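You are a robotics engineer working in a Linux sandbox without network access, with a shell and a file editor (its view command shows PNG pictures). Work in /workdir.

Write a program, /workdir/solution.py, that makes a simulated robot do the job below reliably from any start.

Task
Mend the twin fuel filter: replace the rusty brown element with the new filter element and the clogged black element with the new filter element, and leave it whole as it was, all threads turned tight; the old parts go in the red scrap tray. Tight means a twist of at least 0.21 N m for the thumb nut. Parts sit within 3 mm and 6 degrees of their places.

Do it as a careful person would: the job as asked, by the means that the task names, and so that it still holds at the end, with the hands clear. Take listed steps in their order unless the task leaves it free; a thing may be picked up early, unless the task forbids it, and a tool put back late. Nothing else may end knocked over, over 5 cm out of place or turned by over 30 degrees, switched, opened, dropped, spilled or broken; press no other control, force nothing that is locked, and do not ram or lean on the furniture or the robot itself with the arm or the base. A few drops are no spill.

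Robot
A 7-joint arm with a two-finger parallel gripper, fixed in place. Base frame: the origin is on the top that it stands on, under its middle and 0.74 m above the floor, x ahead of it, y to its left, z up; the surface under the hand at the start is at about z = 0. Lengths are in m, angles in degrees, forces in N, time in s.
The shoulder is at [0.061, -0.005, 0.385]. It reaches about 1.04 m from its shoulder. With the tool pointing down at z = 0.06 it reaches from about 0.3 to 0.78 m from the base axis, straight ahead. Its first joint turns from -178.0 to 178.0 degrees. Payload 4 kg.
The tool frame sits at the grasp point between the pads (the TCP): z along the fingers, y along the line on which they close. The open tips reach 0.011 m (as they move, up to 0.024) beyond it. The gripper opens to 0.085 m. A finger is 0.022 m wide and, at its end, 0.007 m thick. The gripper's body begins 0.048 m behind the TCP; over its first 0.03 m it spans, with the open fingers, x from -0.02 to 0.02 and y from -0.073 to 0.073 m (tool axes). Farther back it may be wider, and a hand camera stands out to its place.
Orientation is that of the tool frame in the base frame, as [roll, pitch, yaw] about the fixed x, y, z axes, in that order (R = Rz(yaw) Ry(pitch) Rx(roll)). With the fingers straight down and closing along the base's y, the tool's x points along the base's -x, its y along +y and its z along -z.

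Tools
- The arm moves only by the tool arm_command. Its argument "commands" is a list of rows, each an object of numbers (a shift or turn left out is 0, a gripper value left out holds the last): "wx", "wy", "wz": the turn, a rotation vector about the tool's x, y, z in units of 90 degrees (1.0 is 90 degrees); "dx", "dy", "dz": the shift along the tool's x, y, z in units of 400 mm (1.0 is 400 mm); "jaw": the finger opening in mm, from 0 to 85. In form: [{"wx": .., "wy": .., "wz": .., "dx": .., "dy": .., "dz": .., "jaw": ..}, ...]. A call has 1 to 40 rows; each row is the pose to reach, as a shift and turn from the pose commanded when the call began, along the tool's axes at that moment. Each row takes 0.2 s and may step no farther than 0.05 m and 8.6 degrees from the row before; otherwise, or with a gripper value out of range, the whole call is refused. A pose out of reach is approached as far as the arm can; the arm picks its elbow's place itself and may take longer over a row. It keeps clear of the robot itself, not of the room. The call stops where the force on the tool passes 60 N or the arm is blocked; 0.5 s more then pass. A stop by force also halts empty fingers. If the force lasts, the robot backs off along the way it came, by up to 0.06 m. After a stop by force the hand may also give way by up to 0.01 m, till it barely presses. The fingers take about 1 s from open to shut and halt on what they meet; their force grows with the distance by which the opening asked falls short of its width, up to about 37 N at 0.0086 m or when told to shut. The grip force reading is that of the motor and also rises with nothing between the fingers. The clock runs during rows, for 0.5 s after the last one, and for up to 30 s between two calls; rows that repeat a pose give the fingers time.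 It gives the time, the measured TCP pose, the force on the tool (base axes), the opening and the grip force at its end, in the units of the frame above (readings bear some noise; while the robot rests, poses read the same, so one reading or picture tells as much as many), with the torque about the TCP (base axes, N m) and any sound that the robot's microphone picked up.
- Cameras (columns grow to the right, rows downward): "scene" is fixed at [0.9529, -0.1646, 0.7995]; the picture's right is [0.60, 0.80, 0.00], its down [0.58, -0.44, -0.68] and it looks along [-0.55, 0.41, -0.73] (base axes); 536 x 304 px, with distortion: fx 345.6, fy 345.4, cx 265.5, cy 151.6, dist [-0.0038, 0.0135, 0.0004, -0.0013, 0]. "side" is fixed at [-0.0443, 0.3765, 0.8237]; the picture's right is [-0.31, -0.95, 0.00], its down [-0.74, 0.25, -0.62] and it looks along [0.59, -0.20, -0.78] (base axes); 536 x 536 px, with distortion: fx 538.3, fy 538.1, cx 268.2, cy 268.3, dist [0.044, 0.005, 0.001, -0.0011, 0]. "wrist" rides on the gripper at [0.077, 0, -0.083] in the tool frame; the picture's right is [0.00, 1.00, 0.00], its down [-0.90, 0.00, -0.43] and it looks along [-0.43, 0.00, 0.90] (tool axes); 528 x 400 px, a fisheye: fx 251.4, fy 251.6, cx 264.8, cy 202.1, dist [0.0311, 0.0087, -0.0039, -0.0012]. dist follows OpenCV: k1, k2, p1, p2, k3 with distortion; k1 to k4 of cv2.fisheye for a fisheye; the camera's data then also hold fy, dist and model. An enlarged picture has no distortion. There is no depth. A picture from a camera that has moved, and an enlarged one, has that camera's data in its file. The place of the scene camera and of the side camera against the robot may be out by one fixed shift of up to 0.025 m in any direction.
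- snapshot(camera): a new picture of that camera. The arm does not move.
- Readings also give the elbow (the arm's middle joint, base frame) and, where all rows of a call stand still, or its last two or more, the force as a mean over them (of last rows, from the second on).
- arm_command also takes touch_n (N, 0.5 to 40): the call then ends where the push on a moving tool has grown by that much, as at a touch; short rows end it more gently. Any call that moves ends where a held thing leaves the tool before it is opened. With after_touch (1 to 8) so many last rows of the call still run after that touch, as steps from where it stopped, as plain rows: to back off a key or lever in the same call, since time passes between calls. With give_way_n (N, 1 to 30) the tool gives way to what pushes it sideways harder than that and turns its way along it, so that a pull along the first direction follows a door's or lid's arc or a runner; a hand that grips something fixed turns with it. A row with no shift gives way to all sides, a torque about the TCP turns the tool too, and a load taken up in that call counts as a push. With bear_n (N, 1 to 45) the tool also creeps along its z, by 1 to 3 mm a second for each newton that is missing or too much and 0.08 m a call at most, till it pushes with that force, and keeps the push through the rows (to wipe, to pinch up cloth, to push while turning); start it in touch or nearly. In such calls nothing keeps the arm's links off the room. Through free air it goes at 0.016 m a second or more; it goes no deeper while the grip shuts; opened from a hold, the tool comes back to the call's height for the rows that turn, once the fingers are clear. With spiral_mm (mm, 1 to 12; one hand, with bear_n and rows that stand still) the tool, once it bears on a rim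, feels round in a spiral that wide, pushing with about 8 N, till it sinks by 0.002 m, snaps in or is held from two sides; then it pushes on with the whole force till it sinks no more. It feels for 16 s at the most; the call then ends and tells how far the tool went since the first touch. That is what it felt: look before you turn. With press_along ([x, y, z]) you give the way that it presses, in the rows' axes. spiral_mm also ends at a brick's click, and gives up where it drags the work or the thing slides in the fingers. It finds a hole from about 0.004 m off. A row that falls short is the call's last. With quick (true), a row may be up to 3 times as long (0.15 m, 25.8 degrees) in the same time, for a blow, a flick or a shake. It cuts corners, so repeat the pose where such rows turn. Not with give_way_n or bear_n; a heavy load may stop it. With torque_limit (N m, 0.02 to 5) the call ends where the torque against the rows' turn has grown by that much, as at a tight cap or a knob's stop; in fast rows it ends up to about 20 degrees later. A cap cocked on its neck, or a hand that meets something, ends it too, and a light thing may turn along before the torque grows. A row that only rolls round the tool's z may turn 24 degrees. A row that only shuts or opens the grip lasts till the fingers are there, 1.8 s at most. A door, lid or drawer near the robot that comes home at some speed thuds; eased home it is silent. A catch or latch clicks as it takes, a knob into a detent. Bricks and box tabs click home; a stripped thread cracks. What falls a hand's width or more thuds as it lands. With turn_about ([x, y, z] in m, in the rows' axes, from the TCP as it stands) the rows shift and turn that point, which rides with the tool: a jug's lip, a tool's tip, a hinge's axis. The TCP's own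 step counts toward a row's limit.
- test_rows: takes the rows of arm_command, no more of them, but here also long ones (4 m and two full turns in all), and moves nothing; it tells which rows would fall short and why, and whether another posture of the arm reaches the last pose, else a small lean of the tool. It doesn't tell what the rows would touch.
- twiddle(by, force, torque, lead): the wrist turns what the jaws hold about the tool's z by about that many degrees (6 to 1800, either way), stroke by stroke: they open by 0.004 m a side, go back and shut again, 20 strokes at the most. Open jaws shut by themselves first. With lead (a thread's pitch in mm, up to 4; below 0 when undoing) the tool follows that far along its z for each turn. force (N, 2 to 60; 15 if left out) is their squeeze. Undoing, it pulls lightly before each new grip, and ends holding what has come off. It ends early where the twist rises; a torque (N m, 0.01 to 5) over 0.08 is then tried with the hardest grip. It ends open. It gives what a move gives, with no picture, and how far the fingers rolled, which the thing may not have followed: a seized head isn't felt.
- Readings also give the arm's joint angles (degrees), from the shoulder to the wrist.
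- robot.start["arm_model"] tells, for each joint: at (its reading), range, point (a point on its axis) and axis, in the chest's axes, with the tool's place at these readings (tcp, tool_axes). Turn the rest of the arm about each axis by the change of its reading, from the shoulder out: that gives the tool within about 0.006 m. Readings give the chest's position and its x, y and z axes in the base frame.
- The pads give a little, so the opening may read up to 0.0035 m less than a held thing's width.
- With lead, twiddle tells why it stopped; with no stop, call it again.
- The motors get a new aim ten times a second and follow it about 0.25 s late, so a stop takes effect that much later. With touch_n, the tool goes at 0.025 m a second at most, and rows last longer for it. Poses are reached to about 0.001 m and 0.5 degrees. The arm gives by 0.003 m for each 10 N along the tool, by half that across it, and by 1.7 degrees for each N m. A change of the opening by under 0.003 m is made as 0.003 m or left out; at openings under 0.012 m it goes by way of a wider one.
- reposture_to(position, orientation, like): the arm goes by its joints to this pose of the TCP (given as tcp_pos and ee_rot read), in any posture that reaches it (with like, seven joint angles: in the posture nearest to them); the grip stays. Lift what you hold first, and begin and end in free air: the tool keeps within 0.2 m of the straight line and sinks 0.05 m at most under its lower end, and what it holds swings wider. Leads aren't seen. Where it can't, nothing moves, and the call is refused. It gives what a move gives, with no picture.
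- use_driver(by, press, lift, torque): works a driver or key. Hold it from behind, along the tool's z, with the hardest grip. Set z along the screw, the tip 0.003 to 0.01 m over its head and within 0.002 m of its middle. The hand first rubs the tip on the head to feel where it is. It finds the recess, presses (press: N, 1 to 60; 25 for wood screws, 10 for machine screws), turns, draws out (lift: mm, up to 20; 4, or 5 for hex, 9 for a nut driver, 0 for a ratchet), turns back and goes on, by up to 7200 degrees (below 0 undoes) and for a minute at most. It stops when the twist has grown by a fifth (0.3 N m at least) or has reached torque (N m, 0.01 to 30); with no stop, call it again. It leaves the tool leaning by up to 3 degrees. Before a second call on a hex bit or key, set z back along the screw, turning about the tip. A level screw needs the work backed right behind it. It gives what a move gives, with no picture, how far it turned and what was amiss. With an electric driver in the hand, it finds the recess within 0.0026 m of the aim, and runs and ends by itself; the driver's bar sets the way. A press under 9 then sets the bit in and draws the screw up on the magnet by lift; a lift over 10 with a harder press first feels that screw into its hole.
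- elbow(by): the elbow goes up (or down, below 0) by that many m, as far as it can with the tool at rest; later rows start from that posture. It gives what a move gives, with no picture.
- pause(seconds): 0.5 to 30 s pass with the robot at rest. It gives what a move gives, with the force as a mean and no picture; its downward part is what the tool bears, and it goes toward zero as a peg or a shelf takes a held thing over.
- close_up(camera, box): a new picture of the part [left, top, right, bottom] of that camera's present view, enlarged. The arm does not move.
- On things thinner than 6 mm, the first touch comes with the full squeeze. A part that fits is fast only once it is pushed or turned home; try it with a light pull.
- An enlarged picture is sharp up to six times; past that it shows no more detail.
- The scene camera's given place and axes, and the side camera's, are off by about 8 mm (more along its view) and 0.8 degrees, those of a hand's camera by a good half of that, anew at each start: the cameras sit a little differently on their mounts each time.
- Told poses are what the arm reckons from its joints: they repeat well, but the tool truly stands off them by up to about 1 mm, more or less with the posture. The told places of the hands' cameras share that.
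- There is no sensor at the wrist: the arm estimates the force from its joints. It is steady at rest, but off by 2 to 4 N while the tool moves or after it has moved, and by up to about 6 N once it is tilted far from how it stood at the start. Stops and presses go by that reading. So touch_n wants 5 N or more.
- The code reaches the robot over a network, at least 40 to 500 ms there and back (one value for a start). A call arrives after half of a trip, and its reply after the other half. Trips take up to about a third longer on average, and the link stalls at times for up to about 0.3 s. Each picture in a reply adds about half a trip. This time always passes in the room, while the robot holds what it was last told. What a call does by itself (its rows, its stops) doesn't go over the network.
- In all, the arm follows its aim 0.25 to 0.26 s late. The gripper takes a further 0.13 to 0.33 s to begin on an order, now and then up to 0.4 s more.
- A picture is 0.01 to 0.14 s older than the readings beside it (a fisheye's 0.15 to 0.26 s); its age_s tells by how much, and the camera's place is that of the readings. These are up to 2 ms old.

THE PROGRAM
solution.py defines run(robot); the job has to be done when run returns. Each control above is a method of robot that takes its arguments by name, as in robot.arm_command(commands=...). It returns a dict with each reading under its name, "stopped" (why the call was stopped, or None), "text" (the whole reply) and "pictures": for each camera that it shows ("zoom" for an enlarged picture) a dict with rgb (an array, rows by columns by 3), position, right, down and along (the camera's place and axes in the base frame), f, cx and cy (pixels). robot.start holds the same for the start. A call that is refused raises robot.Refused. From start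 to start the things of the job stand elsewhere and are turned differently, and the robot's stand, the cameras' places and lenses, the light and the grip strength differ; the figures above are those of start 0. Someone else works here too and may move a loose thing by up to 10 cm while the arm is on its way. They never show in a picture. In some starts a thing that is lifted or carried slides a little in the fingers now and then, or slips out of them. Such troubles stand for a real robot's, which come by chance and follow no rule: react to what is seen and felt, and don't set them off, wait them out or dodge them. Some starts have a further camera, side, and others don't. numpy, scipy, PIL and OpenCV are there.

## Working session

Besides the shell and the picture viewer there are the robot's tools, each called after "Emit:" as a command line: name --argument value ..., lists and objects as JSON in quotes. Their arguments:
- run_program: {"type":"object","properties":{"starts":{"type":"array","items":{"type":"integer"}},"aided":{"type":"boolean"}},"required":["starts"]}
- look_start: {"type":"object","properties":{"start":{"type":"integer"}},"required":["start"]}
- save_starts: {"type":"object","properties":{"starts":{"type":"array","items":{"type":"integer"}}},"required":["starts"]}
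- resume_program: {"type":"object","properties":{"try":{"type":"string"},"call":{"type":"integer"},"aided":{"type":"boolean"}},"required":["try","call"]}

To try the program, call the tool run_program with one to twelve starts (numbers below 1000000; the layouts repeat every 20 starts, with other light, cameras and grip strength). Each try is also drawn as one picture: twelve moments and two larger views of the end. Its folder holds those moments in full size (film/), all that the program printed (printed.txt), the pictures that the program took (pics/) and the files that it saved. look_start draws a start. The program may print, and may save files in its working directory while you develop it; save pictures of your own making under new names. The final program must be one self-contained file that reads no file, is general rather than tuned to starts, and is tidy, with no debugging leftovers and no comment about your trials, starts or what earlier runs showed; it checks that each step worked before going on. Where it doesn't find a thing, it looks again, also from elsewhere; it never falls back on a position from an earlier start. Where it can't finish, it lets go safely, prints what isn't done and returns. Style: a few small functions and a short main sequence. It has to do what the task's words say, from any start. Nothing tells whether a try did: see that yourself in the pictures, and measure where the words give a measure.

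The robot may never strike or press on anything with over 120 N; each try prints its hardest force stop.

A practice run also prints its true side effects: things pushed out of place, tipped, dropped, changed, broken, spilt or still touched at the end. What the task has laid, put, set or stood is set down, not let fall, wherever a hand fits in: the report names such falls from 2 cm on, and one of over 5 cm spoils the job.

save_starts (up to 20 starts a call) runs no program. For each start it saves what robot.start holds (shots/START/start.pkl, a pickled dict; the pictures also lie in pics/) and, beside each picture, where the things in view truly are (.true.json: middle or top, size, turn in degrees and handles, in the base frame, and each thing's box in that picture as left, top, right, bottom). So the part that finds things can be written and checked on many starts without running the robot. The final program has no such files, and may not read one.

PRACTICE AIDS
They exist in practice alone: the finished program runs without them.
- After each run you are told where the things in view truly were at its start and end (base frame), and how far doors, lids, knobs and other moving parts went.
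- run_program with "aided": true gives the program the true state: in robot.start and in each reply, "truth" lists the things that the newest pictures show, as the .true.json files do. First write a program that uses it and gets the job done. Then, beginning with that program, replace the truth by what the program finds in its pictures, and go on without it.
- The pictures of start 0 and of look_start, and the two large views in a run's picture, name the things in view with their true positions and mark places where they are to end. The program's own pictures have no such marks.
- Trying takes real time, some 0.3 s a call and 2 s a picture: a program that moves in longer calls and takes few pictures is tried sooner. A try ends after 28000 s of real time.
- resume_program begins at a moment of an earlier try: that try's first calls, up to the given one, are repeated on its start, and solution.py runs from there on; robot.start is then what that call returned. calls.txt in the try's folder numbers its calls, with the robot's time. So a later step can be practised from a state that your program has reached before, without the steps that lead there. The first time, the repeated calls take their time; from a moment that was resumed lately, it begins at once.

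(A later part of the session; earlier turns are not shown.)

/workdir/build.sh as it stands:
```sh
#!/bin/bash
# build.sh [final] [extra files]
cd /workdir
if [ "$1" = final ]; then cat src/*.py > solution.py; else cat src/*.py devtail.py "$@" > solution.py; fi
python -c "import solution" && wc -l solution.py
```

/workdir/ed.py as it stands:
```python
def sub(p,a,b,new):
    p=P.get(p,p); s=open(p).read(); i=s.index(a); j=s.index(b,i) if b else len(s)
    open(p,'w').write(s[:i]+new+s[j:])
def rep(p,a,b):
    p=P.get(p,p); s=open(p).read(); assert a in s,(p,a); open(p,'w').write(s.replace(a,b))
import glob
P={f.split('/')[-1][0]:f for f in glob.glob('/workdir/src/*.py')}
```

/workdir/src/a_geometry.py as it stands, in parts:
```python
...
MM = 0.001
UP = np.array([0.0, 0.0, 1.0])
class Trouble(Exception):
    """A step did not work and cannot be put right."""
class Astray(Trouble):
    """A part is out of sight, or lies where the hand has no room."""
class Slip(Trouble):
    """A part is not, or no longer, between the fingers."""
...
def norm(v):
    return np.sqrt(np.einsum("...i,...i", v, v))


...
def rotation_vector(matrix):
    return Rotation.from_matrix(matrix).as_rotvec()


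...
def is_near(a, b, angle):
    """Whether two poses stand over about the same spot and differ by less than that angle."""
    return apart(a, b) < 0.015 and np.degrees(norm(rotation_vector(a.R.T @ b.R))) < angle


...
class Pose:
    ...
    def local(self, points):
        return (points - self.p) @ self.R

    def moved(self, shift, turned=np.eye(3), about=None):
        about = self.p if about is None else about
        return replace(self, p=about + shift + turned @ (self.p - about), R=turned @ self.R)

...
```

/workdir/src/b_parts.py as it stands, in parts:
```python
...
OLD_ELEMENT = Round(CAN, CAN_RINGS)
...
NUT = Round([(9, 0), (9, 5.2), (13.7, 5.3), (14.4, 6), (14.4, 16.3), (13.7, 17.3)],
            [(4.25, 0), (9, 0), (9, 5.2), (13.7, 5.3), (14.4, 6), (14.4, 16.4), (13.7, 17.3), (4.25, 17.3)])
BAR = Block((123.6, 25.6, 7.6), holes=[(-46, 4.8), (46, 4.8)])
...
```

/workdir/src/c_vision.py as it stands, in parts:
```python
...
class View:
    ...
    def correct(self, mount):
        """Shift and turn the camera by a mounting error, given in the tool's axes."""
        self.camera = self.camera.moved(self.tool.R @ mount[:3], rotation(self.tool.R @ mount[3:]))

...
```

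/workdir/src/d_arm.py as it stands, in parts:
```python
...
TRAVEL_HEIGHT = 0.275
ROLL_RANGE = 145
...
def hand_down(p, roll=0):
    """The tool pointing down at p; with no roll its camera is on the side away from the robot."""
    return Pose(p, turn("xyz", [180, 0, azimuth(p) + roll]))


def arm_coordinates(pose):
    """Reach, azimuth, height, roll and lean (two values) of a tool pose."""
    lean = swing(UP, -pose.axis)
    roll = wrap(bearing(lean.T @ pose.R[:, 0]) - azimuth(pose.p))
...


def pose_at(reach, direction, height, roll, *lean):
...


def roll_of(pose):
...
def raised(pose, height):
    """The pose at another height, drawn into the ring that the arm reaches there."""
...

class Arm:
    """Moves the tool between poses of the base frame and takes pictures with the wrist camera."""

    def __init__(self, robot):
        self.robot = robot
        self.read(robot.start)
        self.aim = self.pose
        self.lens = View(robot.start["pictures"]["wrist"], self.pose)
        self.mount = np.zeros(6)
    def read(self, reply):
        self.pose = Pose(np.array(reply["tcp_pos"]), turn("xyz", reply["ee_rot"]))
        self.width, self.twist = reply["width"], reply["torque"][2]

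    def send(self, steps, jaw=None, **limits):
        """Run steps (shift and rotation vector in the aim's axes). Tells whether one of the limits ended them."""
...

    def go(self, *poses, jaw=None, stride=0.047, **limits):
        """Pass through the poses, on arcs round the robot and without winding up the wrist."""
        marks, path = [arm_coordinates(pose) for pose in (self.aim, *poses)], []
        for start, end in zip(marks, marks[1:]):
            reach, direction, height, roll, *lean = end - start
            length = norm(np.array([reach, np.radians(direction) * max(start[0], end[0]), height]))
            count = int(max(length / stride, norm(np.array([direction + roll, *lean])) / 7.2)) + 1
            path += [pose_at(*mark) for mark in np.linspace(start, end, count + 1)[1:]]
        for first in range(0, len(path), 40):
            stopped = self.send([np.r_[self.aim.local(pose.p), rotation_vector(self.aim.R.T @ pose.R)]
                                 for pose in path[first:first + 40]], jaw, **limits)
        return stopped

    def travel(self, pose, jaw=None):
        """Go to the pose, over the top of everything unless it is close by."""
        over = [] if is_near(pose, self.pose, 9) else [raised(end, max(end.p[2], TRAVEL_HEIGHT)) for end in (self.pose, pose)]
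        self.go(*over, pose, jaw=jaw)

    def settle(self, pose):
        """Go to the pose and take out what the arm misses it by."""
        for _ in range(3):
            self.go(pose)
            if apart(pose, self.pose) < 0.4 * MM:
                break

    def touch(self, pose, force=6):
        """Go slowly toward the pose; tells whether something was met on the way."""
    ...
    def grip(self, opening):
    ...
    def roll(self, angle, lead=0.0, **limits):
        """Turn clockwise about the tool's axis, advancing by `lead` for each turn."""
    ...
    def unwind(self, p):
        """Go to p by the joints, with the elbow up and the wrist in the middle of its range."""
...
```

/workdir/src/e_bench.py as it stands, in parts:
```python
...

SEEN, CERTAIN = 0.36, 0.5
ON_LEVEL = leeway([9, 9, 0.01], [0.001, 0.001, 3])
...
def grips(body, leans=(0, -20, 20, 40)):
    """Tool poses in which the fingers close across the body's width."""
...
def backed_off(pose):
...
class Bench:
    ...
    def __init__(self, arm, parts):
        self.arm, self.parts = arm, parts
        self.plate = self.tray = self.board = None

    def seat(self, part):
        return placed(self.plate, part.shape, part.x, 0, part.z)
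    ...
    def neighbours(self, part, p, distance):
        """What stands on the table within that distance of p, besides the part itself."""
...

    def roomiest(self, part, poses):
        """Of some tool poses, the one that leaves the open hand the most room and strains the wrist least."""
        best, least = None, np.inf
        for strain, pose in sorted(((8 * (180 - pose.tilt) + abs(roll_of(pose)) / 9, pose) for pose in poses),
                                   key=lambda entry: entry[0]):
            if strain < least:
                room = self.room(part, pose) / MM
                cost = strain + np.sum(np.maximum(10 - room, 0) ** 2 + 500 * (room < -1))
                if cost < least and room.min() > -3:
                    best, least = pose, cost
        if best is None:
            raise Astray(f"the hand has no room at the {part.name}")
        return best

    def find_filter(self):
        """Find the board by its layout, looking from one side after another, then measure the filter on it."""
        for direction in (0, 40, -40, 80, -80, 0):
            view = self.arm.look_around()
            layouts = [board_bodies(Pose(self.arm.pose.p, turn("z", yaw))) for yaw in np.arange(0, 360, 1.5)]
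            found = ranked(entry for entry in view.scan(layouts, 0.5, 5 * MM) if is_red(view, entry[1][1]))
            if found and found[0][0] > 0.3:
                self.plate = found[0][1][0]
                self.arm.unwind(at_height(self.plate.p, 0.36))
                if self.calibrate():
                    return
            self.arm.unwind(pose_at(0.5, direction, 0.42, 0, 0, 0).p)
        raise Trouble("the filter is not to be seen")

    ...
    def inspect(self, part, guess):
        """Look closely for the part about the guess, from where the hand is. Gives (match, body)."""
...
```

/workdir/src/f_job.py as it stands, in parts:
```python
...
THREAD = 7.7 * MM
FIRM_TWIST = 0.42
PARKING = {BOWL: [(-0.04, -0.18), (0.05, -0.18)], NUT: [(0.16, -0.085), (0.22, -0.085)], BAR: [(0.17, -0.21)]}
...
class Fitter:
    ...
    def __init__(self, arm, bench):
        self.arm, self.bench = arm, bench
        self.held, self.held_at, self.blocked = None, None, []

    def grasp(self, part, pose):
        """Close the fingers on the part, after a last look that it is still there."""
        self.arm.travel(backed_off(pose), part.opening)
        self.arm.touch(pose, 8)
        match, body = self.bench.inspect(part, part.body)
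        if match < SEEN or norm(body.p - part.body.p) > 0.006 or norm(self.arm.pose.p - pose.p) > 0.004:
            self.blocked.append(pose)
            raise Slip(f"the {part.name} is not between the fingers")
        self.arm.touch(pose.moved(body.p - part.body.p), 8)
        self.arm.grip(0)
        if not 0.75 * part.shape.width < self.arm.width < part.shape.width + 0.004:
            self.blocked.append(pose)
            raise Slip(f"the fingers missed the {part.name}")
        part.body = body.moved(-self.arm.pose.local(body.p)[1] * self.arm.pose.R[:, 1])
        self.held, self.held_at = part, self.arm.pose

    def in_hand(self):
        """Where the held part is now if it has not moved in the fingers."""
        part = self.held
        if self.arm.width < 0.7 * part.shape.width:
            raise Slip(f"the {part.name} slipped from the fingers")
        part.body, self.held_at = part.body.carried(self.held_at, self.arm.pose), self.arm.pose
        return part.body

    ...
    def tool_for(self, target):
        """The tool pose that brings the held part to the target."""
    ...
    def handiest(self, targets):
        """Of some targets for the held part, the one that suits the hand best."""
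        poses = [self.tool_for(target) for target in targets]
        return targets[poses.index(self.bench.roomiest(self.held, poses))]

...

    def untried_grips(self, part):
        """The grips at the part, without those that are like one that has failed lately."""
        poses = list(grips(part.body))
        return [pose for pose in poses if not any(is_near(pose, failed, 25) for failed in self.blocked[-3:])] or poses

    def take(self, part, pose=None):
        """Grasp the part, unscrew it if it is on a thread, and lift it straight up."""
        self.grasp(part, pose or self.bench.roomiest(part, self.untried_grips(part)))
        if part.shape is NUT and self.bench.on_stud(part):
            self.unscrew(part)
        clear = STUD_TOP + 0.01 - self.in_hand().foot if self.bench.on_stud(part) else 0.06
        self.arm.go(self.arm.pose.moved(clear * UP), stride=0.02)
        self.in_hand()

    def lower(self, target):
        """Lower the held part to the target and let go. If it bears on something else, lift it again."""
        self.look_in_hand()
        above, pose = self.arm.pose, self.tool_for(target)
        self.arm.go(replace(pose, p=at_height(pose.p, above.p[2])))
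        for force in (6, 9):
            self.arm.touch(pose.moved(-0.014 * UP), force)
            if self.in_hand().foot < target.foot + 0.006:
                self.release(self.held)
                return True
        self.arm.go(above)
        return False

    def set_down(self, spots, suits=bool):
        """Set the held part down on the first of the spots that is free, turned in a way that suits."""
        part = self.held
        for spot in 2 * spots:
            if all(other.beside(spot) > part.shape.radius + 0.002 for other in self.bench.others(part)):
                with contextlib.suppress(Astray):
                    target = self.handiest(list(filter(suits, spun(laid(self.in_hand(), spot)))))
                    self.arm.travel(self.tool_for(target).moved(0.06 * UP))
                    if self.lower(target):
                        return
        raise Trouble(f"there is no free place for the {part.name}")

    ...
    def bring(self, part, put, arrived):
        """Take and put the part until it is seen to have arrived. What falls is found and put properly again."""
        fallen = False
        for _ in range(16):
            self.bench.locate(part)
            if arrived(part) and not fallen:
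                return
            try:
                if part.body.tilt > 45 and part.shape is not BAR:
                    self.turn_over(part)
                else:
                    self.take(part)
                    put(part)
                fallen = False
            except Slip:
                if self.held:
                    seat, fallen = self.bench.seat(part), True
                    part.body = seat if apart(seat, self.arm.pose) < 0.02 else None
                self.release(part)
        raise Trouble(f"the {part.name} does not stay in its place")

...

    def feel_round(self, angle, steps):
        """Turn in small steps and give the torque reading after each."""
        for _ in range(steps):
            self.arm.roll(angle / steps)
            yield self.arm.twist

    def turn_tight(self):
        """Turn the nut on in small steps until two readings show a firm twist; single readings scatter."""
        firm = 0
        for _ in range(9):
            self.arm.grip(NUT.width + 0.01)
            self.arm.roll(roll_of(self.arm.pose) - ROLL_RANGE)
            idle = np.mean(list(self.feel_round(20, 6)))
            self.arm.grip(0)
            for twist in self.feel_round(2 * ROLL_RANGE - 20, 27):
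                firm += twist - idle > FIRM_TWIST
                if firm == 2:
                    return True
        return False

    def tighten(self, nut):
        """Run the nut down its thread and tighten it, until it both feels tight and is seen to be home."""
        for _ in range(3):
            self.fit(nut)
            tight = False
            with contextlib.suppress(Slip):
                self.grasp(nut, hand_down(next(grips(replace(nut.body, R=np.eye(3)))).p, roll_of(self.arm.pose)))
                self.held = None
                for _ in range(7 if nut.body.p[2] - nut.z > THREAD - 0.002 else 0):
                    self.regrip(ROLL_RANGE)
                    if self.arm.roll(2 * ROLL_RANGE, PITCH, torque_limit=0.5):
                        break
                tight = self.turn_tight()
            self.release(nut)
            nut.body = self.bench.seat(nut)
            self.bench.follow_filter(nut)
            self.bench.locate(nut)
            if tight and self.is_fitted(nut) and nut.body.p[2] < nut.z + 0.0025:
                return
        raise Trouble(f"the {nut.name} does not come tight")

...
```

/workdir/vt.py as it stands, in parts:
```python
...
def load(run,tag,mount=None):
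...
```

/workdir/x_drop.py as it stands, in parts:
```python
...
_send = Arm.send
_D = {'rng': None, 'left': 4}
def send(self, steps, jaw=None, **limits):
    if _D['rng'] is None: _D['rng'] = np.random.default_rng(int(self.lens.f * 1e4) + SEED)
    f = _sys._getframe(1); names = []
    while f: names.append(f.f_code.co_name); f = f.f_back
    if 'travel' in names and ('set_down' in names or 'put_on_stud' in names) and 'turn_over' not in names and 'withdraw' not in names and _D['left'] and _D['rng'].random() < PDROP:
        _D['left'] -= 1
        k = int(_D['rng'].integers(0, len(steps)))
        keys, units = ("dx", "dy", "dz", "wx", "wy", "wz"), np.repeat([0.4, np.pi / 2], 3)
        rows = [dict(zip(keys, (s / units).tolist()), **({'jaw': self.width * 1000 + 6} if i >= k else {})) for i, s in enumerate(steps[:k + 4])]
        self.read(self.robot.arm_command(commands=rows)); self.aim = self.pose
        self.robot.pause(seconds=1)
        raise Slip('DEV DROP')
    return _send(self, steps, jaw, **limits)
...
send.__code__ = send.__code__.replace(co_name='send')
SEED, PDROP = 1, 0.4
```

```bash
cd /workdir && python tw.py 012 | cut -c1-700; python - <<'E'
import pickle,glob,numpy as np
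for d in ['011_start3','012_start0','012_start4','012_start8','012_start10','012_start12']:
    Q=np.array([r['joint angles'] for f in sorted(glob.glob(f'/workdir/runs/{d}/c*.pkl'))[3:] for r in [pickle.load(open(f,'rb'))] if 'joint angles' in r])
    print(d,Q.min(0),Q.max(0))
E
grep -c "out of reach" runs/012*/log.txt
```

```text
0: R-6 R11 R11 R-7 R-8 R-2 R-6 | (-10 -4 -13 -2) -4 1 -6 16 2 3 4 8 1 -1 9 54 35 (37 36 30 12 -8 -13 -9 -8)
0: R2 R-7 R-9 R-3 R9 R-24 R1 | (-8 -1 -6 -8) -6 -17 -8 2 -6 -7 -4 -3 4 -2 5 8 28 2 2 37 37 (26 24 18 23 -5 -12 -14 -14)
10: R5 R12 R1 R-8 R-4 R2 R6 | (9 2 -3 -5) 5 2 -8 -11 -6 -6 1 8 3 -4 19 20 44 64 (61 31 50 54 0 2 4 -5)
10: R5 R12 R15 R-7 R-4 R-9 R-4 | (-7 -15 -5 -7) -5 7 -2 -10 -17 -14 -4 -16 -3 9 -23 17 17 28 52 (53 47 40 45 -3 -14 -8 -2)
12: R-23 R-23 R-23 R-35 R-9 R-19 R-16 | (-13 -6 -28 -33) -32 -24 -17 -35 -35 -23 -13 -23 -18 -27 -21 1 -9 28 -5 -6 3 -10 16 -6 -1 2 (6 11 12 4 -25 -28 -26 -16)
12: R-18 R-17 R-22 R-18 R-22 R-23 R-15 | (-23 -19 -7 -4) -7 -33 -9 1 2 -14 -24 -17 -28 -7 -7 13 13 19 11 -5 -6 28 -20 33 23 14 (35 28 33 30 -19 -20 -17 -16)
4: R-15 R-8 R-1 R-10 R-10 R-9 R-18 | (-23 -20 -20 -8) -6 -4 -8 0 -1 -15 -6 -3 -14 -3 0 28 46 (39 37 43 41 -10 -2 -2 -4)
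4: R-9 R-6 R-5 R-2 R-9 R-12 R-5 | (-6 -16 -15 -9) -15 -11 -16 -14 -14 1 -8 1 -22 -2 21 14 43 (62 63 56 61 -10 -5 -4 -9)
011_start3 [ -17.7   19.3  -75.    21.8  -58.5   -3.2 -137.2] [ 83.1  67.9  75.7 134.4  63.5  96.4 102.5]
012_start0 [ -23.5   18.7  -81.    21.5  -58.9   17.5 -105.5] [ 72.9  76.4  75.6 126.5  67.3 101.1 105.9]
012_start4 [ -22.7   14.2  -88.2   21.9  -58.6    9.3 -108.9] [ 80.   68.7  77.6 132.2  69.3  97.2 100.1]
012_start8 [ -70.6    6.8  -74.3   22.6  -59.7    2.  -102.2] [ 32.2  70.1  75.8 139.8  66.1  96.7 102.5]
012_start10 [ -17.6   23.   -75.2   20.   -59.8   15.3 -106.9] [ 76.1  79.4  74.5 111.6  64.2 100.7 109. ]
012_start12 [ -16.7   23.1  -82.7   20.7  -57.9   11.6 -150.6] [ 76.1  79.8  73.3 129.2  68.2 100.1 108.8]
runs/012_start0/log.txt:0
runs/012_start10/log.txt:0
runs/012_start12/log.txt:0
runs/012_start16/log.txt:31
runs/012_start4/log.txt:0
runs/012_start8/log.txt:0
```

```bash
cd /workdir && python - <<'E'
from ed import *
rep('d','''class Arm:''','''def path_through(poses, stride=0.047):
    """Steps from the first pose through the others, on arcs round the robot and without winding up the wrist."""
    marks, path = [arm_coordinates(pose) for pose in poses], []
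    for start, end in zip(marks, marks[1:]):
        reach, direction, height, roll, *lean = end - start
        length = norm(np.array([reach, np.radians(direction) * max(start[0], end[0]), height]))
        count = int(max(length / stride, norm(np.array([direction + roll, *lean])) / 7.2)) + 1
        path += [pose_at(*mark) for mark in np.linspace(start, end, count + 1)[1:]]
    return path


class Arm:''')
rep('d','''        self.width, self.twist = reply["width"], reply["torque"][2]
''','''        self.width, self.twist = reply["width"], reply["torque"][2]
        self.wound_up = (np.abs(reply["joint angles"])[2::2] > [100, 100, 170]).any()
''')
sub('d','    def go(self','    def settle','''    def go(self, *poses, jaw=None, stride=0.047, **limits):
        path = path_through([self.pose, *poses], stride)
        for first in range(0, len(path), 40):
            stopped = self.send([np.r_[self.pose.local(pose.p), rotation_vector(self.pose.R.T @ pose.R)]
                                 for pose in path[first:first + 40]], jaw, **limits)
        return stopped

    def travel(self, pose, jaw=None):
        """Go to the pose, over the top of everything unless it is close by."""
        for _ in range(2):
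            if self.wound_up:
                self.go(raised(self.pose, 0.33))
                self.unwind(raised(hand_down(self.pose.p), 0.33).p)
            over = [] if is_near(pose, self.pose, 9) else [raised(end, max(end.p[2], TRAVEL_HEIGHT)) for end in (self.pose, pose)]
            self.go(*over, pose, jaw=jaw)
            if not self.wound_up:
                break

''')
E
grep -n "aim" src/*.py; grep -n "commanded pose" runs/012_start4/log.txt | head -2; python - <<'E'
import pickle
print(pickle.load(open('/workdir/runs/012_start4/c0023.pkl','rb'))['text'])
print(pickle.load(open('/workdir/runs/013_start25/c0685.pkl','rb'))['text'][:400])
print(pickle.load(open('/workdir/runs/013_start25/c0451.pkl','rb'))['text'][:900])
E
```

```text
src/d_arm.py:70:        self.aim = self.pose
src/d_arm.py:80:        """Run steps (shift and rotation vector in the aim's axes). Tells whether one of the limits ended them."""
src/d_arm.py:86:        self.aim = self.pose
src/d_arm.py:136:        self.aim = self.pose
78:#64 go<touch 2 {'touch_n': 6} 152.6s p[428.7 -48.5  26.9] r[180.0, 0.0, -11.5] F[-0.5  1.   3.2] T-0.1 w28.9 q-8,-42 stopped in row 2: the force on the tool changed by as much as was asked; the commanded pose now lies on the row's line, as far along as the tool got
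133:#114 go<touch 1 {'touch_n': 6} 277.9s p[488.8 -49.3  25.9] r[180.0, -0.1, -3.7] F[-1.2  1.3  2.1] T0.06 w28.1 q-15,-30 stopped in row 1: the force on the tool changed by as much as was asked; the commanded pose now lies on the row's line, as far along as the tool got
clock: 49.7
tcp_pos: [0.3829, 0.2054, 0.2456]
ee_rot: [-179.7, 0.2, 2.3]
wrist_force: [-1.1, 2.7, 2.3]
torque: [-0.33, -0.15, -0.03]
width: 0.0471
finger_force: 0.0
joint angles: [33.6, 22.0, 2.2, 112.3, -1.6, 45.7, -28.1]
elbow: [0.1942, 0.083, 0.7751]
joints allow a turn about the tool's z of: [210.0, -270.0]
chest position: [0.0, 0.0001, 0.3848]
chest axes: [[1.0, -0.0001, 0.0], [0.0001, 1.0, 0.0], [0.0, 0.0, 1.0]]
clock: 1401.7
tcp_pos: [0.2799, -0.144, 0.0549]
ee_rot: [-179.8, -0.6, -91.7]
wrist_force: [1.5, 0.5, 0.0]
torque: [-0.25, 0.24, 0.12]
width: 0.0555
finger_force: 38.8
joint angles: [17.3, 94.7, 91.8, 143.3, 88.2, -94.5, -145.9]
elbow: [0.463, 0.113, 0.3439]
joints allow a turn about the tool's z of: [30.0, -320.0]
chest position: [0.0002, 0.0, 0.3849]
chest axes: [[1.0, 0.0, 0.0], [0.0, 1.0, 0.0]
clock: 950.9
tcp_pos: [0.5426, -0.2388, 0.2752]
ee_rot: [179.8, 0.0, -71.5]
wrist_force: [1.0, 0.4, 0.6]
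torque: [-0.1, 0.13, 0.07]
width: 0.0474
finger_force: 0.1
joint angles: [6.8, 80.9, 116.4, 79.5, 95.1, -117.4, -175.4]
elbow: [0.4749, 0.0349, 0.4459]
out of reach, approached as far as the arm can: row 14 (row 14: joint 6, 7 at its end (1 is at the shoulder); short by 0.009 m and 1.0 degrees)
joints allow a turn about the tool's z of: [0.0, -350.0]
chest position: [0.0002, 0.0, 0.3849]
chest axes: [[1.0, 0.0, 0.0], [0.0, 1.0, 0.0], [0.0, 0.0, 1.0]]
```

```bash
cd /workdir && python - <<'E'
from ed import *
rep('d','        self.aim = self.pose\n','')
rep('d',"in the aim's axes","in the tool's axes")
rep('d','''        self.wound_up = (np.abs(reply["joint angles"])[2::2] > [100, 100, 170]).any()
''','''        joints = reply["joint angles"]
        self.wound_up = joints[5] < -25 or (np.abs(joints[2::2]) > [105, 105, 170]).any()
''')
sub('e','    def roomiest','    def find_filter','''    def roomiest(self, part, poses, roll=0):
        """Of some tool poses, one with room for the open hand: upright, near the roll, and unlike any that failed."""
        def strain_of(pose):
            failures = sum(is_near(pose, failed, 25) for failed in self.failed_grips)
            return 8 * (180 - pose.tilt) + abs(roll_of(pose) - roll) / 9 + 200 * failures

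        best, least = None, np.inf
        for strain, pose in sorted(((strain_of(pose), pose) for pose in poses), key=lambda entry: entry[0]):
            if strain < least:
                room = self.room(part, pose) / MM
                cost = strain + np.sum(np.maximum(10 - room, 0) ** 2 + 500 * (room < -1))
                if cost < least and room.min() > -3:
                    best, least = pose, cost
        if best is None:
            raise Astray(f"the hand has no room at the {part.name}")
        return best

''')
rep('e','''        self.plate = self.tray = self.board = None
''','''        self.plate = self.tray = self.board = None
        self.failed_grips = []
''')
rep('e','SEEN, CERTAIN = 0.36, 0.5','SEEN, CERTAIN = 0.36, 0.46')
rep('f','self.held, self.held_at, self.blocked = None, None, []','self.held = self.held_at = None')
sub('f','    def grasp(self','    def in_hand','''    def grasp(self, part, pose):
        """Close the fingers on the part, after a last look that it is still there."""
        self.bench.failed_grips.append(pose)
        self.arm.travel(backed_off(pose), part.opening)
        self.arm.touch(pose, 8)
        match, body = self.bench.inspect(part, part.body)
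        if match < SEEN or norm(body.p - part.body.p) > 0.006 or norm(self.arm.pose.p - pose.p) > 0.004:
            raise Slip(f"the {part.name} is not between the fingers")
        self.arm.touch(pose.moved(body.p - part.body.p), 8)
        self.arm.grip(0)
        if not 0.75 * part.shape.width < self.arm.width < part.shape.width + 0.004:
            raise Slip(f"the fingers missed the {part.name}")
        self.bench.failed_grips.clear()
        part.body = body.moved(-self.arm.pose.local(body.p)[1] * self.arm.pose.R[:, 1])
        self.held, self.held_at = part, self.arm.pose

''')
rep('f','self.bench.roomiest(self.held, poses))]','self.bench.roomiest(self.held, poses, roll_of(self.arm.pose)))]')
sub('f','    def untried_grips','    def take(','')
rep('f','self.untried_grips(part)','grips(part.body)')
rep('f','''    def lower(self, target):''','''    def carry_over(self, target):
        """Bring the held part over the target, keeping low unless something tall stands near the way."""
        pose = self.tool_for(target).moved(0.06 * UP)
        way = path_through([self.arm.pose, pose])
        if self.arm.wound_up or any(body.top > 0.045 for step in way for body in self.bench.neighbours(self.held, step.p, 0.12)):
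            self.arm.travel(pose)
        else:
            self.arm.go(pose)

    def lower(self, target):''')
rep('f','self.arm.travel(self.tool_for(target).moved(0.06 * UP))\n                    if','self.carry_over(target)\n                    if')
rep('f','part.body.tilt > 45 and part.shape is not BAR','part.body.tilt > 45 and part.shape not in (BAR, OLD_ELEMENT)')
sub('f','    def feel_round','    def tighten','''    def feel_round(self, angle, steps):
        """Turn in small steps and give the torque reading after each."""
        for _ in range(steps):
            self.arm.roll(angle / steps)
            yield self.arm.twist

    def turn_tight(self):
        """Turn the nut on in small steps. As readings scatter, two must show double the twist asked, or a
        whole stroke that twist on average."""
        firm = 0
        for _ in range(9):
            self.arm.grip(NUT.width + 0.01)
            self.arm.roll(roll_of(self.arm.pose) - ROLL_RANGE)
            idle, twists = np.mean(list(self.feel_round(20, 8))), []
            self.arm.grip(0)
            for reading in self.feel_round(2 * ROLL_RANGE - 20, 27):
                twists.append(reading - idle)
                firm += twists[-1] > 2 * TIGHT
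                if firm == 2:
                    return True
            if np.mean(twists) > TIGHT:
                return True
        return False

''')
rep('f','FIRM_TWIST = 0.42','TIGHT = 0.21')
rep('f','''        raise Trouble(f"the {nut.name} does not come tight")''','''        print(f"Not done: the {nut.name} does not come tight")''')
E
sed -i 's/; self.aim = self.pose//' x_drop.py; sed -i "s/if 'travel' in names and/if ('travel' in names or 'carry_over' in names) and/" x_drop.py
./build.sh
```

```text
1322 solution.py
```

```bash
cd /workdir && sed -i "s/'left': 4/'left': 3/; s/SEED, PDROP = 1, 0.4/SEED, PDROP = 2, 0.2/" x_drop.py && ./build.sh x_drop.py
```

```text
1341 solution.py
```

Emit:
run_program --starts '[18,19,21,22,23,25,28,29,31,33,36,37]' --aided true

```text
start 18: the program ran to its end; ended at 1123 s after 524 calls; force stops 0; side effects: none; picture: runs/014_start18/film.png
truly, at the start (base frame, m): clamp bar middle [0.48, 0.255, 0.155], turned 0.0 degrees; new filter element middle [0.457, 0.405, 0.042], turned 129.0 degrees; filter bowl middle [0.434, 0.255, 0.134], turned 0.0 degrees; new filter element middle [0.321, 0.296, 0.044], turned 74.0 degrees; filter bowl middle [0.526, 0.255, 0.134], turned 0.0 degrees; thumb nut middle [0.434, 0.255, 0.167], turned 0.0 degrees; thumb nut middle [0.526, 0.255, 0.167], turned 0.0 degrees; rusty brown element middle [0.434, 0.255, 0.094], turned 0.0 degrees; clogged black element middle [0.526, 0.255, 0.094], turned 0.0 degrees; scrap top [0.725, 0.33, 0.016], turned 0.0 degrees
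truly, at the end (base frame, m): clamp bar middle [0.65, 0.085, 0.004], turned -30.0 degrees; new filter element middle [0.457, 0.405, 0.042], turned 129.0 degrees; filter bowl middle [0.438, 0.114, 0.018], turned -91.0 degrees; new filter element middle [0.321, 0.296, 0.044], turned 74.0 degrees; filter bowl middle [0.485, 0.115, 0.031], turned 123.0 degrees; thumb nut middle [0.64, 0.212, 0.021], turned -26.0 degrees; thumb nut middle [0.758, 0.228, 0.021], turned 9.0 degrees; rusty brown element middle [0.67, 0.356, 0.046], turned -4.0 degrees; clogged black element middle [0.712, 0.307, 0.046], turned -45.0 degrees; scrap top [0.725, 0.33, 0.016], turned 0.0 degrees; red scrap tray middle [0.725, 0.33, 0.026], turned 0.0 degrees; twin filter head middle [0.48, 0.255, 0.095], turned 0.0 degrees; filter board middle [0.48, 0.295, 0.007], turned 0.0 degrees; leaflet middle [0.543, 0.606, 0.133], turned 6.0 degrees
Stopped, as the hand has no room at the second bowl. Not done: lay ready the second bowl; fit the first new element; fit the second new element; fit the first bowl; fit the second bowl; fit the clamp bar; tighten the first thumb nut; tighten the second thumb nut; check on the first old element; check on the second old element

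start 19: the program ran to its end; ended at 1047 s after 512 calls; force stops 0; side effects: none; picture: runs/014_start19/film.png
truly, at the start (base frame, m): clamp bar middle [0.43, 0.255, 0.155], turned 0.0 degrees; new filter element middle [0.383, 0.424, 0.042], turned 54.0 degrees; filter bowl middle [0.384, 0.255, 0.134], turned 0.0 degrees; new filter element middle [0.178, 0.285, 0.044], turned -93.0 degrees; filter bowl middle [0.476, 0.255, 0.134], turned 0.0 degrees; thumb nut middle [0.384, 0.255, 0.167], turned 0.0 degrees; thumb nut middle [0.476, 0.255, 0.167], turned 0.0 degrees; rusty brown element middle [0.384, 0.255, 0.094], turned 0.0 degrees; clogged black element middle [0.476, 0.255, 0.094], turned 0.0 degrees; scrap top [0.675, 0.33, 0.016], turned 0.0 degrees
truly, at the end (base frame, m): clamp bar middle [0.6, 0.085, 0.004], turned -35.0 degrees; new filter element middle [0.384, 0.254, 0.094], turned 36.0 degrees; filter bowl middle [0.384, 0.254, 0.134], turned -89.0 degrees; new filter element middle [0.475, 0.254, 0.094], turned -124.0 degrees; filter bowl middle [0.369, 0.447, 0.025], turned -81.0 degrees; thumb nut middle [0.589, 0.211, 0.021], turned -38.0 degrees; thumb nut middle [0.65, 0.209, 0.021], turned -130.0 degrees; rusty brown element middle [0.62, 0.354, 0.046], turned 1.0 degrees; clogged black element middle [0.662, 0.306, 0.046], turned -48.0 degrees; scrap top [0.675, 0.33, 0.016], turned 0.0 degrees; red scrap tray middle [0.675, 0.33, 0.026], turned 0.0 degrees; twin filter head middle [0.429, 0.255, 0.095], turned 0.0 degrees; filter board middle [0.43, 0.295, 0.007], turned 0.0 degrees; leaflet middle [0.477, 0.6, 0.133], turned -1.0 degrees
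Stopped, as the hand has no room at the second bowl. Not done: fit the second bowl; fit the clamp bar; tighten the first thumb nut; tighten the second thumb nut; check on the first old element; check on the second old element

start 21: the program ran to its end; ended at 2301 s after 787 calls; force stops 0; side effects: none; picture: runs/014_start21/film.png
truly, at the start (base frame, m): clamp bar middle [0.48, 0.205, 0.155], turned 0.0 degrees; new filter element middle [0.222, 0.25, 0.044], turned 70.0 degrees; filter bowl middle [0.434, 0.205, 0.134], turned 0.0 degrees; new filter element middle [0.225, 0.377, 0.042], turned -89.0 degrees; filter bowl middle [0.526, 0.205, 0.134], turned 0.0 degrees; thumb nut middle [0.434, 0.205, 0.167], turned 0.0 degrees; thumb nut middle [0.526, 0.205, 0.167], turned 0.0 degrees; rusty brown element middle [0.434, 0.205, 0.094], turned 0.0 degrees; clogged black element middle [0.526, 0.205, 0.094], turned 0.0 degrees; scrap top [0.725, 0.28, 0.016], turned 0.0 degrees
truly, at the end (base frame, m): clamp bar middle [0.651, 0.036, 0.004], turned -30.0 degrees; new filter element middle [0.434, 0.204, 0.094], turned 40.0 degrees; filter bowl middle [0.441, 0.065, 0.018], turned 30.0 degrees; new filter element middle [0.199, 0.467, 0.028], turned 179.0 degrees; filter bowl middle [0.531, 0.065, 0.018], turned -131.0 degrees; thumb nut middle [0.641, 0.16, 0.021], turned -105.0 degrees; thumb nut middle [0.7, 0.16, 0.021], turned 9.0 degrees; rusty brown element middle [0.671, 0.304, 0.046], turned 0.0 degrees; clogged black element middle [0.711, 0.257, 0.046], turned -45.0 degrees; scrap top [0.725, 0.28, 0.016], turned 0.0 degrees; red scrap tray middle [0.725, 0.28, 0.026], turned 0.0 degrees; twin filter head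 middle [0.479, 0.204, 0.095], turned 0.0 degrees; leaflet middle [0.489, 0.519, 0.133], turned -2.0 degrees; filter board middle [0.48, 0.245, 0.007], turned 0.0 degrees
Stopped, as the second new element is not to be seen from close by. Not done: fit the second new element; fit the first bowl; fit the second bowl; fit the clamp bar; tighten the first thumb nut; tighten the second thumb nut; check on the first old element; check on the second old element

start 22: the program ran to its end; ended at 810 s after 353 calls; force stops 0; side effects: none; picture: runs/014_start22/film.png
truly, at the start (base frame, m): clamp bar middle [0.484, -0.124, 0.155], turned -45.0 degrees; new filter element middle [0.315, 0.18, 0.042], turned 132.0 degrees; filter bowl middle [0.452, -0.091, 0.134], turned -45.0 degrees; new filter element middle [0.449, 0.108, 0.042], turned -57.0 degrees; filter bowl middle [0.517, -0.156, 0.134], turned -45.0 degrees; thumb nut middle [0.452, -0.091, 0.167], turned -45.0 degrees; thumb nut middle [0.517, -0.156, 0.167], turned -45.0 degrees; rusty brown element middle [0.452, -0.091, 0.094], turned -45.0 degrees; clogged black element middle [0.517, -0.156, 0.094], turned -45.0 degrees; scrap top [0.711, -0.244, 0.016], turned -45.0 degrees; twin filter head middle [0.484, -0.124, 0.095], turned -45.0 degrees; filter board middle [0.513, -0.096, 0.007], turned -45.0 degrees
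truly, at the end (base frame, m): clamp bar middle [0.484, -0.125, 0.155], turned -45.0 degrees; new filter element middle [0.452, -0.092, 0.094], turned 87.0 degrees; filter bowl middle [0.452, -0.092, 0.134], turned -119.0 degrees; new filter element middle [0.518, -0.156, 0.094], turned -87.0 degrees; filter bowl middle [0.518, -0.157, 0.134], turned -92.0 degrees; thumb nut middle [0.38, -0.064, 0.026], turned 11.0 degrees; thumb nut middle [0.608, -0.312, 0.021], turned -105.0 degrees; rusty brown element middle [0.688, -0.189, 0.046], turned -48.0 degrees; clogged black element middle [0.681, -0.246, 0.046], turned -90.0 degrees; scrap top [0.711, -0.244, 0.016], turned -45.0 degrees; twin filter head middle [0.484, -0.124, 0.095], turned -45.0 degrees; filter board middle [0.513, -0.096, 0.007], turned -45.0 degrees
Stopped, as the hand has no room at the first thumb nut. Not done: tighten the first thumb nut; tighten the second thumb nut; check on the first old element; check on the second old element

start 23: the program ran to its end; ended at 1360 s after 646 calls; force stops 0; side effects: none; picture: runs/014_start23/film.png
truly, at the start (base frame, m): clamp bar middle [0.43, 0.255, 0.155], turned 0.0 degrees; new filter element middle [0.196, 0.341, 0.043], turned -38.0 degrees; filter bowl middle [0.384, 0.255, 0.134], turned 0.0 degrees; new filter element middle [0.361, 0.445, 0.038], turned -153.0 degrees; filter bowl middle [0.476, 0.255, 0.134], turned 0.0 degrees; thumb nut middle [0.384, 0.255, 0.167], turned 0.0 degrees; thumb nut middle [0.476, 0.255, 0.167], turned 0.0 degrees; rusty brown element middle [0.384, 0.255, 0.094], turned 0.0 degrees; clogged black element middle [0.476, 0.255, 0.094], turned 0.0 degrees; scrap top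 [0.675, 0.33, 0.016], turned 0.0 degrees; leaflet middle [0.432, 0.608, 0.133], turned -2.0 degrees; twin filter head middle [0.43, 0.255, 0.095], turned 0.0 degrees; filter board middle [0.43, 0.295, 0.007], turned 0.0 degrees
truly, at the end (base frame, m): clamp bar middle [0.43, 0.255, 0.155], turned 0.0 degrees; new filter element middle [0.477, 0.255, 0.094], turned -68.0 degrees; filter bowl middle [0.386, 0.255, 0.133], turned -77.0 degrees; new filter element middle [0.385, 0.255, 0.094], turned 150.0 degrees; filter bowl middle [0.477, 0.255, 0.133], turned -78.0 degrees; thumb nut middle [0.385, 0.255, 0.167], turned -108.0 degrees; thumb nut middle [0.477, 0.255, 0.167], turned -105.0 degrees; rusty brown element middle [0.621, 0.354, 0.046], turned 1.0 degrees; clogged black element middle [0.663, 0.307, 0.046], turned -46.0 degrees; scrap top [0.675, 0.33, 0.016], turned 0.0 degrees; red scrap tray middle [0.675, 0.33, 0.026], turned 0.0 degrees; twin filter head middle [0.431, 0.255, 0.095], turned 0.0 degrees; filter board middle [0.43, 0.295, 0.007], turned 0.0 degrees

start 25: the program ran to its end; ended at 463 s after 208 calls; force stops 0; side effects: none; picture: runs/014_start25/film.png
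truly, at the start (base frame, m): clamp bar middle [0.484, -0.124, 0.155], turned -45.0 degrees; new filter element middle [0.491, 0.108, 0.042], turned 171.0 degrees; filter bowl middle [0.452, -0.091, 0.134], turned -45.0 degrees; new filter element middle [0.552, -0.017, 0.042], turned 88.0 degrees; filter bowl middle [0.517, -0.156, 0.134], turned -45.0 degrees; thumb nut middle [0.452, -0.091, 0.167], turned -45.0 degrees; thumb nut middle [0.517, -0.156, 0.167], turned -45.0 degrees; rusty brown element middle [0.452, -0.091, 0.094], turned -45.0 degrees; clogged black element middle [0.517, -0.156, 0.094], turned -45.0 degrees; scrap top [0.711, -0.244, 0.016], turned -45.0 degrees; twin filter head middle [0.484, -0.124, 0.095], turned -45.0 degrees; filter board middle [0.513, -0.096, 0.007], turned -45.0 degrees; leaflet middle [0.744, 0.112, 0.133], turned -45.0 degrees
truly, at the end (base frame, m): clamp bar middle [0.486, -0.365, 0.004], turned -75.0 degrees; new filter element middle [0.492, 0.108, 0.042], turned 171.0 degrees; filter bowl middle [0.335, -0.178, 0.018], turned -138.0 degrees; new filter element middle [0.552, -0.017, 0.042], turned 88.0 degrees; filter bowl middle [0.381, -0.209, 0.028], turned 20.0 degrees; thumb nut middle [0.566, -0.269, 0.021], turned -65.0 degrees; thumb nut middle [0.61, -0.311, 0.021], turned -100.0 degrees; rusty brown element middle [0.684, -0.185, 0.046], turned -46.0 degrees; clogged black element middle [0.682, -0.247, 0.046], turned -90.0 degrees; scrap top [0.711, -0.244, 0.016], turned -45.0 degrees; red scrap tray middle [0.711, -0.244, 0.026], turned -45.0 degrees; twin filter head middle [0.485, -0.124, 0.095], turned -45.0 degrees; filter board middle [0.513, -0.096, 0.007], turned -45.0 degrees
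Stopped, as the hand has no room at the second bowl. Not done: lay ready the second bowl; fit the first new element; fit the second new element; fit the first bowl; fit the second bowl; fit the clamp bar; tighten the first thumb nut; tighten the second thumb nut; check on the first old element; check on the second old element

start 28: the program ran to its end; ended at 765 s after 326 calls; force stops 1, the hardest at 68 N; side effects: tf bowl0 is still touched; picture: runs/014_start28/film.png
truly, at the start (base frame, m): clamp bar middle [0.484, -0.124, 0.155], turned -45.0 degrees; new filter element middle [0.33, 0.035, 0.044], turned -52.0 degrees; filter bowl middle [0.452, -0.091, 0.134], turned -45.0 degrees; new filter element middle [0.377, 0.252, 0.038], turned 146.0 degrees; filter bowl middle [0.517, -0.156, 0.134], turned -45.0 degrees; thumb nut middle [0.452, -0.091, 0.167], turned -45.0 degrees; thumb nut middle [0.517, -0.156, 0.167], turned -45.0 degrees; rusty brown element middle [0.452, -0.091, 0.094], turned -45.0 degrees; clogged black element middle [0.517, -0.156, 0.094], turned -45.0 degrees; scrap top [0.711, -0.244, 0.016], turned -45.0 degrees; twin filter head middle [0.484, -0.124, 0.095], turned -45.0 degrees; filter board middle [0.513, -0.096, 0.007], turned -45.0 degrees
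truly, at the end (base frame, m): clamp bar middle [0.484, -0.364, 0.004], turned -75.0 degrees; new filter element middle [0.441, -0.099, 0.094], turned -60.0 degrees; filter bowl middle [0.33, -0.202, 0.275], turned 71.0 degrees; new filter element middle [0.512, -0.159, 0.094], turned 160.0 degrees; filter bowl middle [0.422, -0.261, 0.018], turned -18.0 degrees; thumb nut middle [0.566, -0.267, 0.021], turned -145.0 degrees; thumb nut middle [0.609, -0.311, 0.021], turned -103.0 degrees; rusty brown element middle [0.69, -0.19, 0.046], turned -45.0 degrees; clogged black element middle [0.684, -0.251, 0.046], turned -90.0 degrees; scrap top [0.711, -0.244, 0.016], turned -45.0 degrees; twin filter head middle [0.477, -0.129, 0.095], turned -40.0 degrees; filter board middle [0.513, -0.096, 0.007], turned -45.0 degrees
Stopped, as the arm was stopped: stopped in row 29: the force on the tool passed its limit at 68 N (the readings are from after the stop); the commanded pose is now the measured one. Not done: fit the first bowl; fit the second bowl; fit the clamp bar; tighten the first thumb nut; tighten the second thumb nut; check on the first old element; check on the second old element

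start 29: the program ran to its end; ended at 2338 s after 952 calls; force stops 0; side effects: none; picture: runs/014_start29/film.png
truly, at the start (base frame, m): clamp bar middle [0.48, 0.205, 0.155], turned 0.0 degrees; new filter element middle [0.538, 0.309, 0.042], turned 154.0 degrees; filter bowl middle [0.434, 0.205, 0.134], turned 0.0 degrees; new filter element middle [0.269, 0.231, 0.044], turned 39.0 degrees; filter bowl middle [0.526, 0.205, 0.134], turned 0.0 degrees; thumb nut middle [0.434, 0.205, 0.167], turned 0.0 degrees; thumb nut middle [0.526, 0.205, 0.167], turned 0.0 degrees; rusty brown element middle [0.434, 0.205, 0.094], turned 0.0 degrees; clogged black element middle [0.526, 0.205, 0.094], turned 0.0 degrees; scrap top [0.725, 0.28, 0.016], turned 0.0 degrees
truly, at the end (base frame, m): clamp bar middle [0.653, 0.038, 0.004], turned -32.0 degrees; new filter element middle [0.538, 0.309, 0.042], turned 154.0 degrees; filter bowl middle [0.44, 0.065, 0.018], turned 30.0 degrees; new filter element middle [0.269, 0.231, 0.044], turned 39.0 degrees; filter bowl middle [1.066, -0.088, 0.028], turned 14.0 degrees; thumb nut middle [0.641, 0.161, 0.021], turned -108.0 degrees; thumb nut middle [0.7, 0.16, 0.021], turned 10.0 degrees; rusty brown element middle [0.667, 0.304, 0.046], turned -1.0 degrees; clogged black element middle [0.71, 0.256, 0.046], turned -45.0 degrees; scrap top [0.725, 0.28, 0.016], turned 0.0 degrees; twin filter head middle [0.479, 0.205, 0.095], turned 0.0 degrees; filter board middle [0.48, 0.245, 0.007], turned 0.0 degrees; red scrap tray middle [0.725, 0.28, 0.026], turned 0.0 degrees
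Stopped, as the hand has no room at the second bowl. Not done: lay ready the second bowl; fit the first new element; fit the second new element; fit the first bowl; fit the second bowl; fit the clamp bar; tighten the first thumb nut; tighten the second thumb nut; check on the first old element; check on the second old element

start 31: the program ran to its end; ended at 923 s after 472 calls; force stops 0; side effects: none; picture: runs/014_start31/film.png
truly, at the start (base frame, m): clamp bar middle [0.48, 0.255, 0.155], turned 0.0 degrees; new filter element middle [0.225, 0.281, 0.044], turned 148.0 degrees; filter bowl middle [0.434, 0.255, 0.134], turned 0.0 degrees; new filter element middle [0.439, 0.385, 0.042], turned -70.0 degrees; filter bowl middle [0.526, 0.255, 0.134], turned 0.0 degrees; thumb nut middle [0.434, 0.255, 0.167], turned 0.0 degrees; thumb nut middle [0.526, 0.255, 0.167], turned 0.0 degrees; rusty brown element middle [0.434, 0.255, 0.094], turned 0.0 degrees; clogged black element middle [0.526, 0.255, 0.094], turned 0.0 degrees; scrap top [0.725, 0.33, 0.016], turned 0.0 degrees; twin filter head middle [0.48, 0.255, 0.095], turned 0.0 degrees
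truly, at the end (base frame, m): clamp bar middle [0.377, 0.465, 0.012], turned 77.0 degrees; new filter element middle [0.526, 0.255, 0.094], turned 105.0 degrees; filter bowl middle [0.434, 0.256, 0.134], turned -90.0 degrees; new filter element middle [0.435, 0.255, 0.094], turned -85.0 degrees; filter bowl middle [0.525, 0.255, 0.134], turned -64.0 degrees; thumb nut middle [0.639, 0.209, 0.021], turned -165.0 degrees; thumb nut middle [0.698, 0.21, 0.021], turned 12.0 degrees; rusty brown element middle [0.671, 0.354, 0.046], turned 1.0 degrees; clogged black element middle [0.713, 0.308, 0.046], turned -45.0 degrees; scrap top [0.725, 0.33, 0.016], turned 0.0 degrees; twin filter head middle [0.48, 0.255, 0.095], turned 0.0 degrees; filter board middle [0.48, 0.295, 0.007], turned 0.0 degrees
Stopped, as the clamp bar does not stay in its place. Not done: fit the clamp bar; tighten the first thumb nut; tighten the second thumb nut; check on the first old element; check on the second old element

start 33: the program ran to its end; ended at 1187 s after 590 calls; force stops 0; side effects: none; picture: runs/014_start33/film.png
truly, at the start (base frame, m): clamp bar middle [0.484, -0.124, 0.155], turned -45.0 degrees; new filter element middle [0.399, 0.081, 0.043], turned 41.0 degrees; filter bowl middle [0.452, -0.091, 0.134], turned -45.0 degrees; new filter element middle [0.347, -0.036, 0.044], turned -108.0 degrees; filter bowl middle [0.517, -0.156, 0.133], turned -45.0 degrees; thumb nut middle [0.452, -0.091, 0.167], turned -45.0 degrees; thumb nut middle [0.517, -0.156, 0.167], turned -45.0 degrees; rusty brown element middle [0.452, -0.091, 0.094], turned -45.0 degrees; clogged black element middle [0.517, -0.156, 0.094], turned -45.0 degrees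; scrap top [0.711, -0.244, 0.016], turned -45.0 degrees; twin filter head middle [0.484, -0.124, 0.095], turned -45.0 degrees; filter board middle [0.513, -0.096, 0.007], turned -45.0 degrees; red scrap tray middle [0.711, -0.244, 0.026], turned -45.0 degrees
truly, at the end (base frame, m): clamp bar middle [0.484, -0.124, 0.155], turned -45.0 degrees; new filter element middle [0.517, -0.157, 0.094], turned 12.0 degrees; filter bowl middle [0.452, -0.091, 0.133], turned -120.0 degrees; new filter element middle [0.452, -0.091, 0.094], turned -108.0 degrees; filter bowl middle [0.517, -0.157, 0.133], turned 43.0 degrees; thumb nut middle [0.452, -0.092, 0.167], turned -97.0 degrees; thumb nut middle [0.517, -0.157, 0.167], turned -106.0 degrees; rusty brown element middle [0.688, -0.189, 0.046], turned -45.0 degrees; clogged black element middle [0.685, -0.251, 0.046], turned -90.0 degrees; scrap top [0.711, -0.244, 0.016], turned -45.0 degrees; red scrap tray middle [0.711, -0.244, 0.026], turned -45.0 degrees; twin filter head middle [0.484, -0.125, 0.095], turned -45.0 degrees; filter board middle [0.513, -0.096, 0.007], turned -45.0 degrees

start 36: the program ran to its end; ended at 781 s after 421 calls; force stops 0; side effects: none; picture: runs/014_start36/film.png
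truly, at the start (base frame, m): clamp bar middle [0.484, -0.124, 0.155], turned -45.0 degrees; new filter element middle [0.524, 0.02, 0.042], turned 155.0 degrees; filter bowl middle [0.452, -0.091, 0.134], turned -45.0 degrees; new filter element middle [0.362, 0.202, 0.042], turned -138.0 degrees; filter bowl middle [0.517, -0.156, 0.134], turned -45.0 degrees; thumb nut middle [0.452, -0.091, 0.167], turned -45.0 degrees; thumb nut middle [0.517, -0.156, 0.167], turned -45.0 degrees; rusty brown element middle [0.452, -0.091, 0.094], turned -45.0 degrees; clogged black element middle [0.517, -0.156, 0.094], turned -45.0 degrees; scrap top [0.711, -0.244, 0.016], turned -45.0 degrees; twin filter head middle [0.484, -0.124, 0.095], turned -45.0 degrees
truly, at the end (base frame, m): clamp bar middle [0.486, -0.123, 0.155], turned -46.0 degrees; new filter element middle [0.454, -0.09, 0.094], turned 139.0 degrees; filter bowl middle [0.454, -0.09, 0.134], turned -107.0 degrees; new filter element middle [0.517, -0.155, 0.094], turned 177.0 degrees; filter bowl middle [0.518, -0.155, 0.134], turned -47.0 degrees; thumb nut middle [0.336, -0.206, 0.015], turned -173.0 degrees; thumb nut middle [0.405, -0.272, 0.009], turned -48.0 degrees; rusty brown element middle [0.69, -0.187, 0.046], turned -102.0 degrees; clogged black element middle [0.684, -0.25, 0.046], turned -91.0 degrees; scrap top [0.71, -0.244, 0.016], turned -45.0 degrees; twin filter head middle [0.485, -0.123, 0.095], turned -46.0 degrees; filter board middle [0.512, -0.096, 0.007], turned -45.0 degrees
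Stopped, as it found no way there; nothing moved. Not done: tighten the first thumb nut; tighten the second thumb nut; check on the first old element; check on the second old element

start 37: the program ran to its end; ended at 755 s after 397 calls; force stops 0; side effects: tf nut0 is still touched; picture: runs/014_start37/film.png
truly, at the start (base frame, m): clamp bar middle [0.484, -0.124, 0.155], turned -45.0 degrees; new filter element middle [0.511, 0.007, 0.042], turned -67.0 degrees; filter bowl middle [0.452, -0.091, 0.134], turned -45.0 degrees; new filter element middle [0.337, -0.033, 0.044], turned 110.0 degrees; filter bowl middle [0.517, -0.156, 0.133], turned -45.0 degrees; thumb nut middle [0.452, -0.091, 0.167], turned -45.0 degrees; thumb nut middle [0.517, -0.156, 0.167], turned -45.0 degrees; rusty brown element middle [0.452, -0.091, 0.094], turned -45.0 degrees; clogged black element middle [0.517, -0.156, 0.094], turned -45.0 degrees; scrap top [0.711, -0.244, 0.016], turned -45.0 degrees
truly, at the end (base frame, m): clamp bar middle [0.484, -0.124, 0.155], turned -45.0 degrees; new filter element middle [0.451, -0.091, 0.094], turned -82.0 degrees; filter bowl middle [0.451, -0.091, 0.134], turned 90.0 degrees; new filter element middle [0.517, -0.156, 0.094], turned 95.0 degrees; filter bowl middle [0.517, -0.156, 0.134], turned -3.0 degrees; thumb nut middle [0.566, -0.268, 0.311], turned 164.0 degrees; thumb nut middle [0.609, -0.311, 0.021], turned -35.0 degrees; rusty brown element middle [0.685, -0.184, 0.046], turned -45.0 degrees; clogged black element middle [0.685, -0.249, 0.046], turned -75.0 degrees; scrap top [0.711, -0.244, 0.016], turned -45.0 degrees; twin filter head middle [0.484, -0.124, 0.095], turned -45.0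 degrees; red scrap tray middle [0.711, -0.244, 0.026], turned -45.0 degrees; filter board middle [0.513, -0.096, 0.007], turned -45.0 degrees
Stopped, as the hand has no room at the first thumb nut. Not done: tighten the first thumb nut; tighten the second thumb nut; check on the first old element; check on the second old element
```

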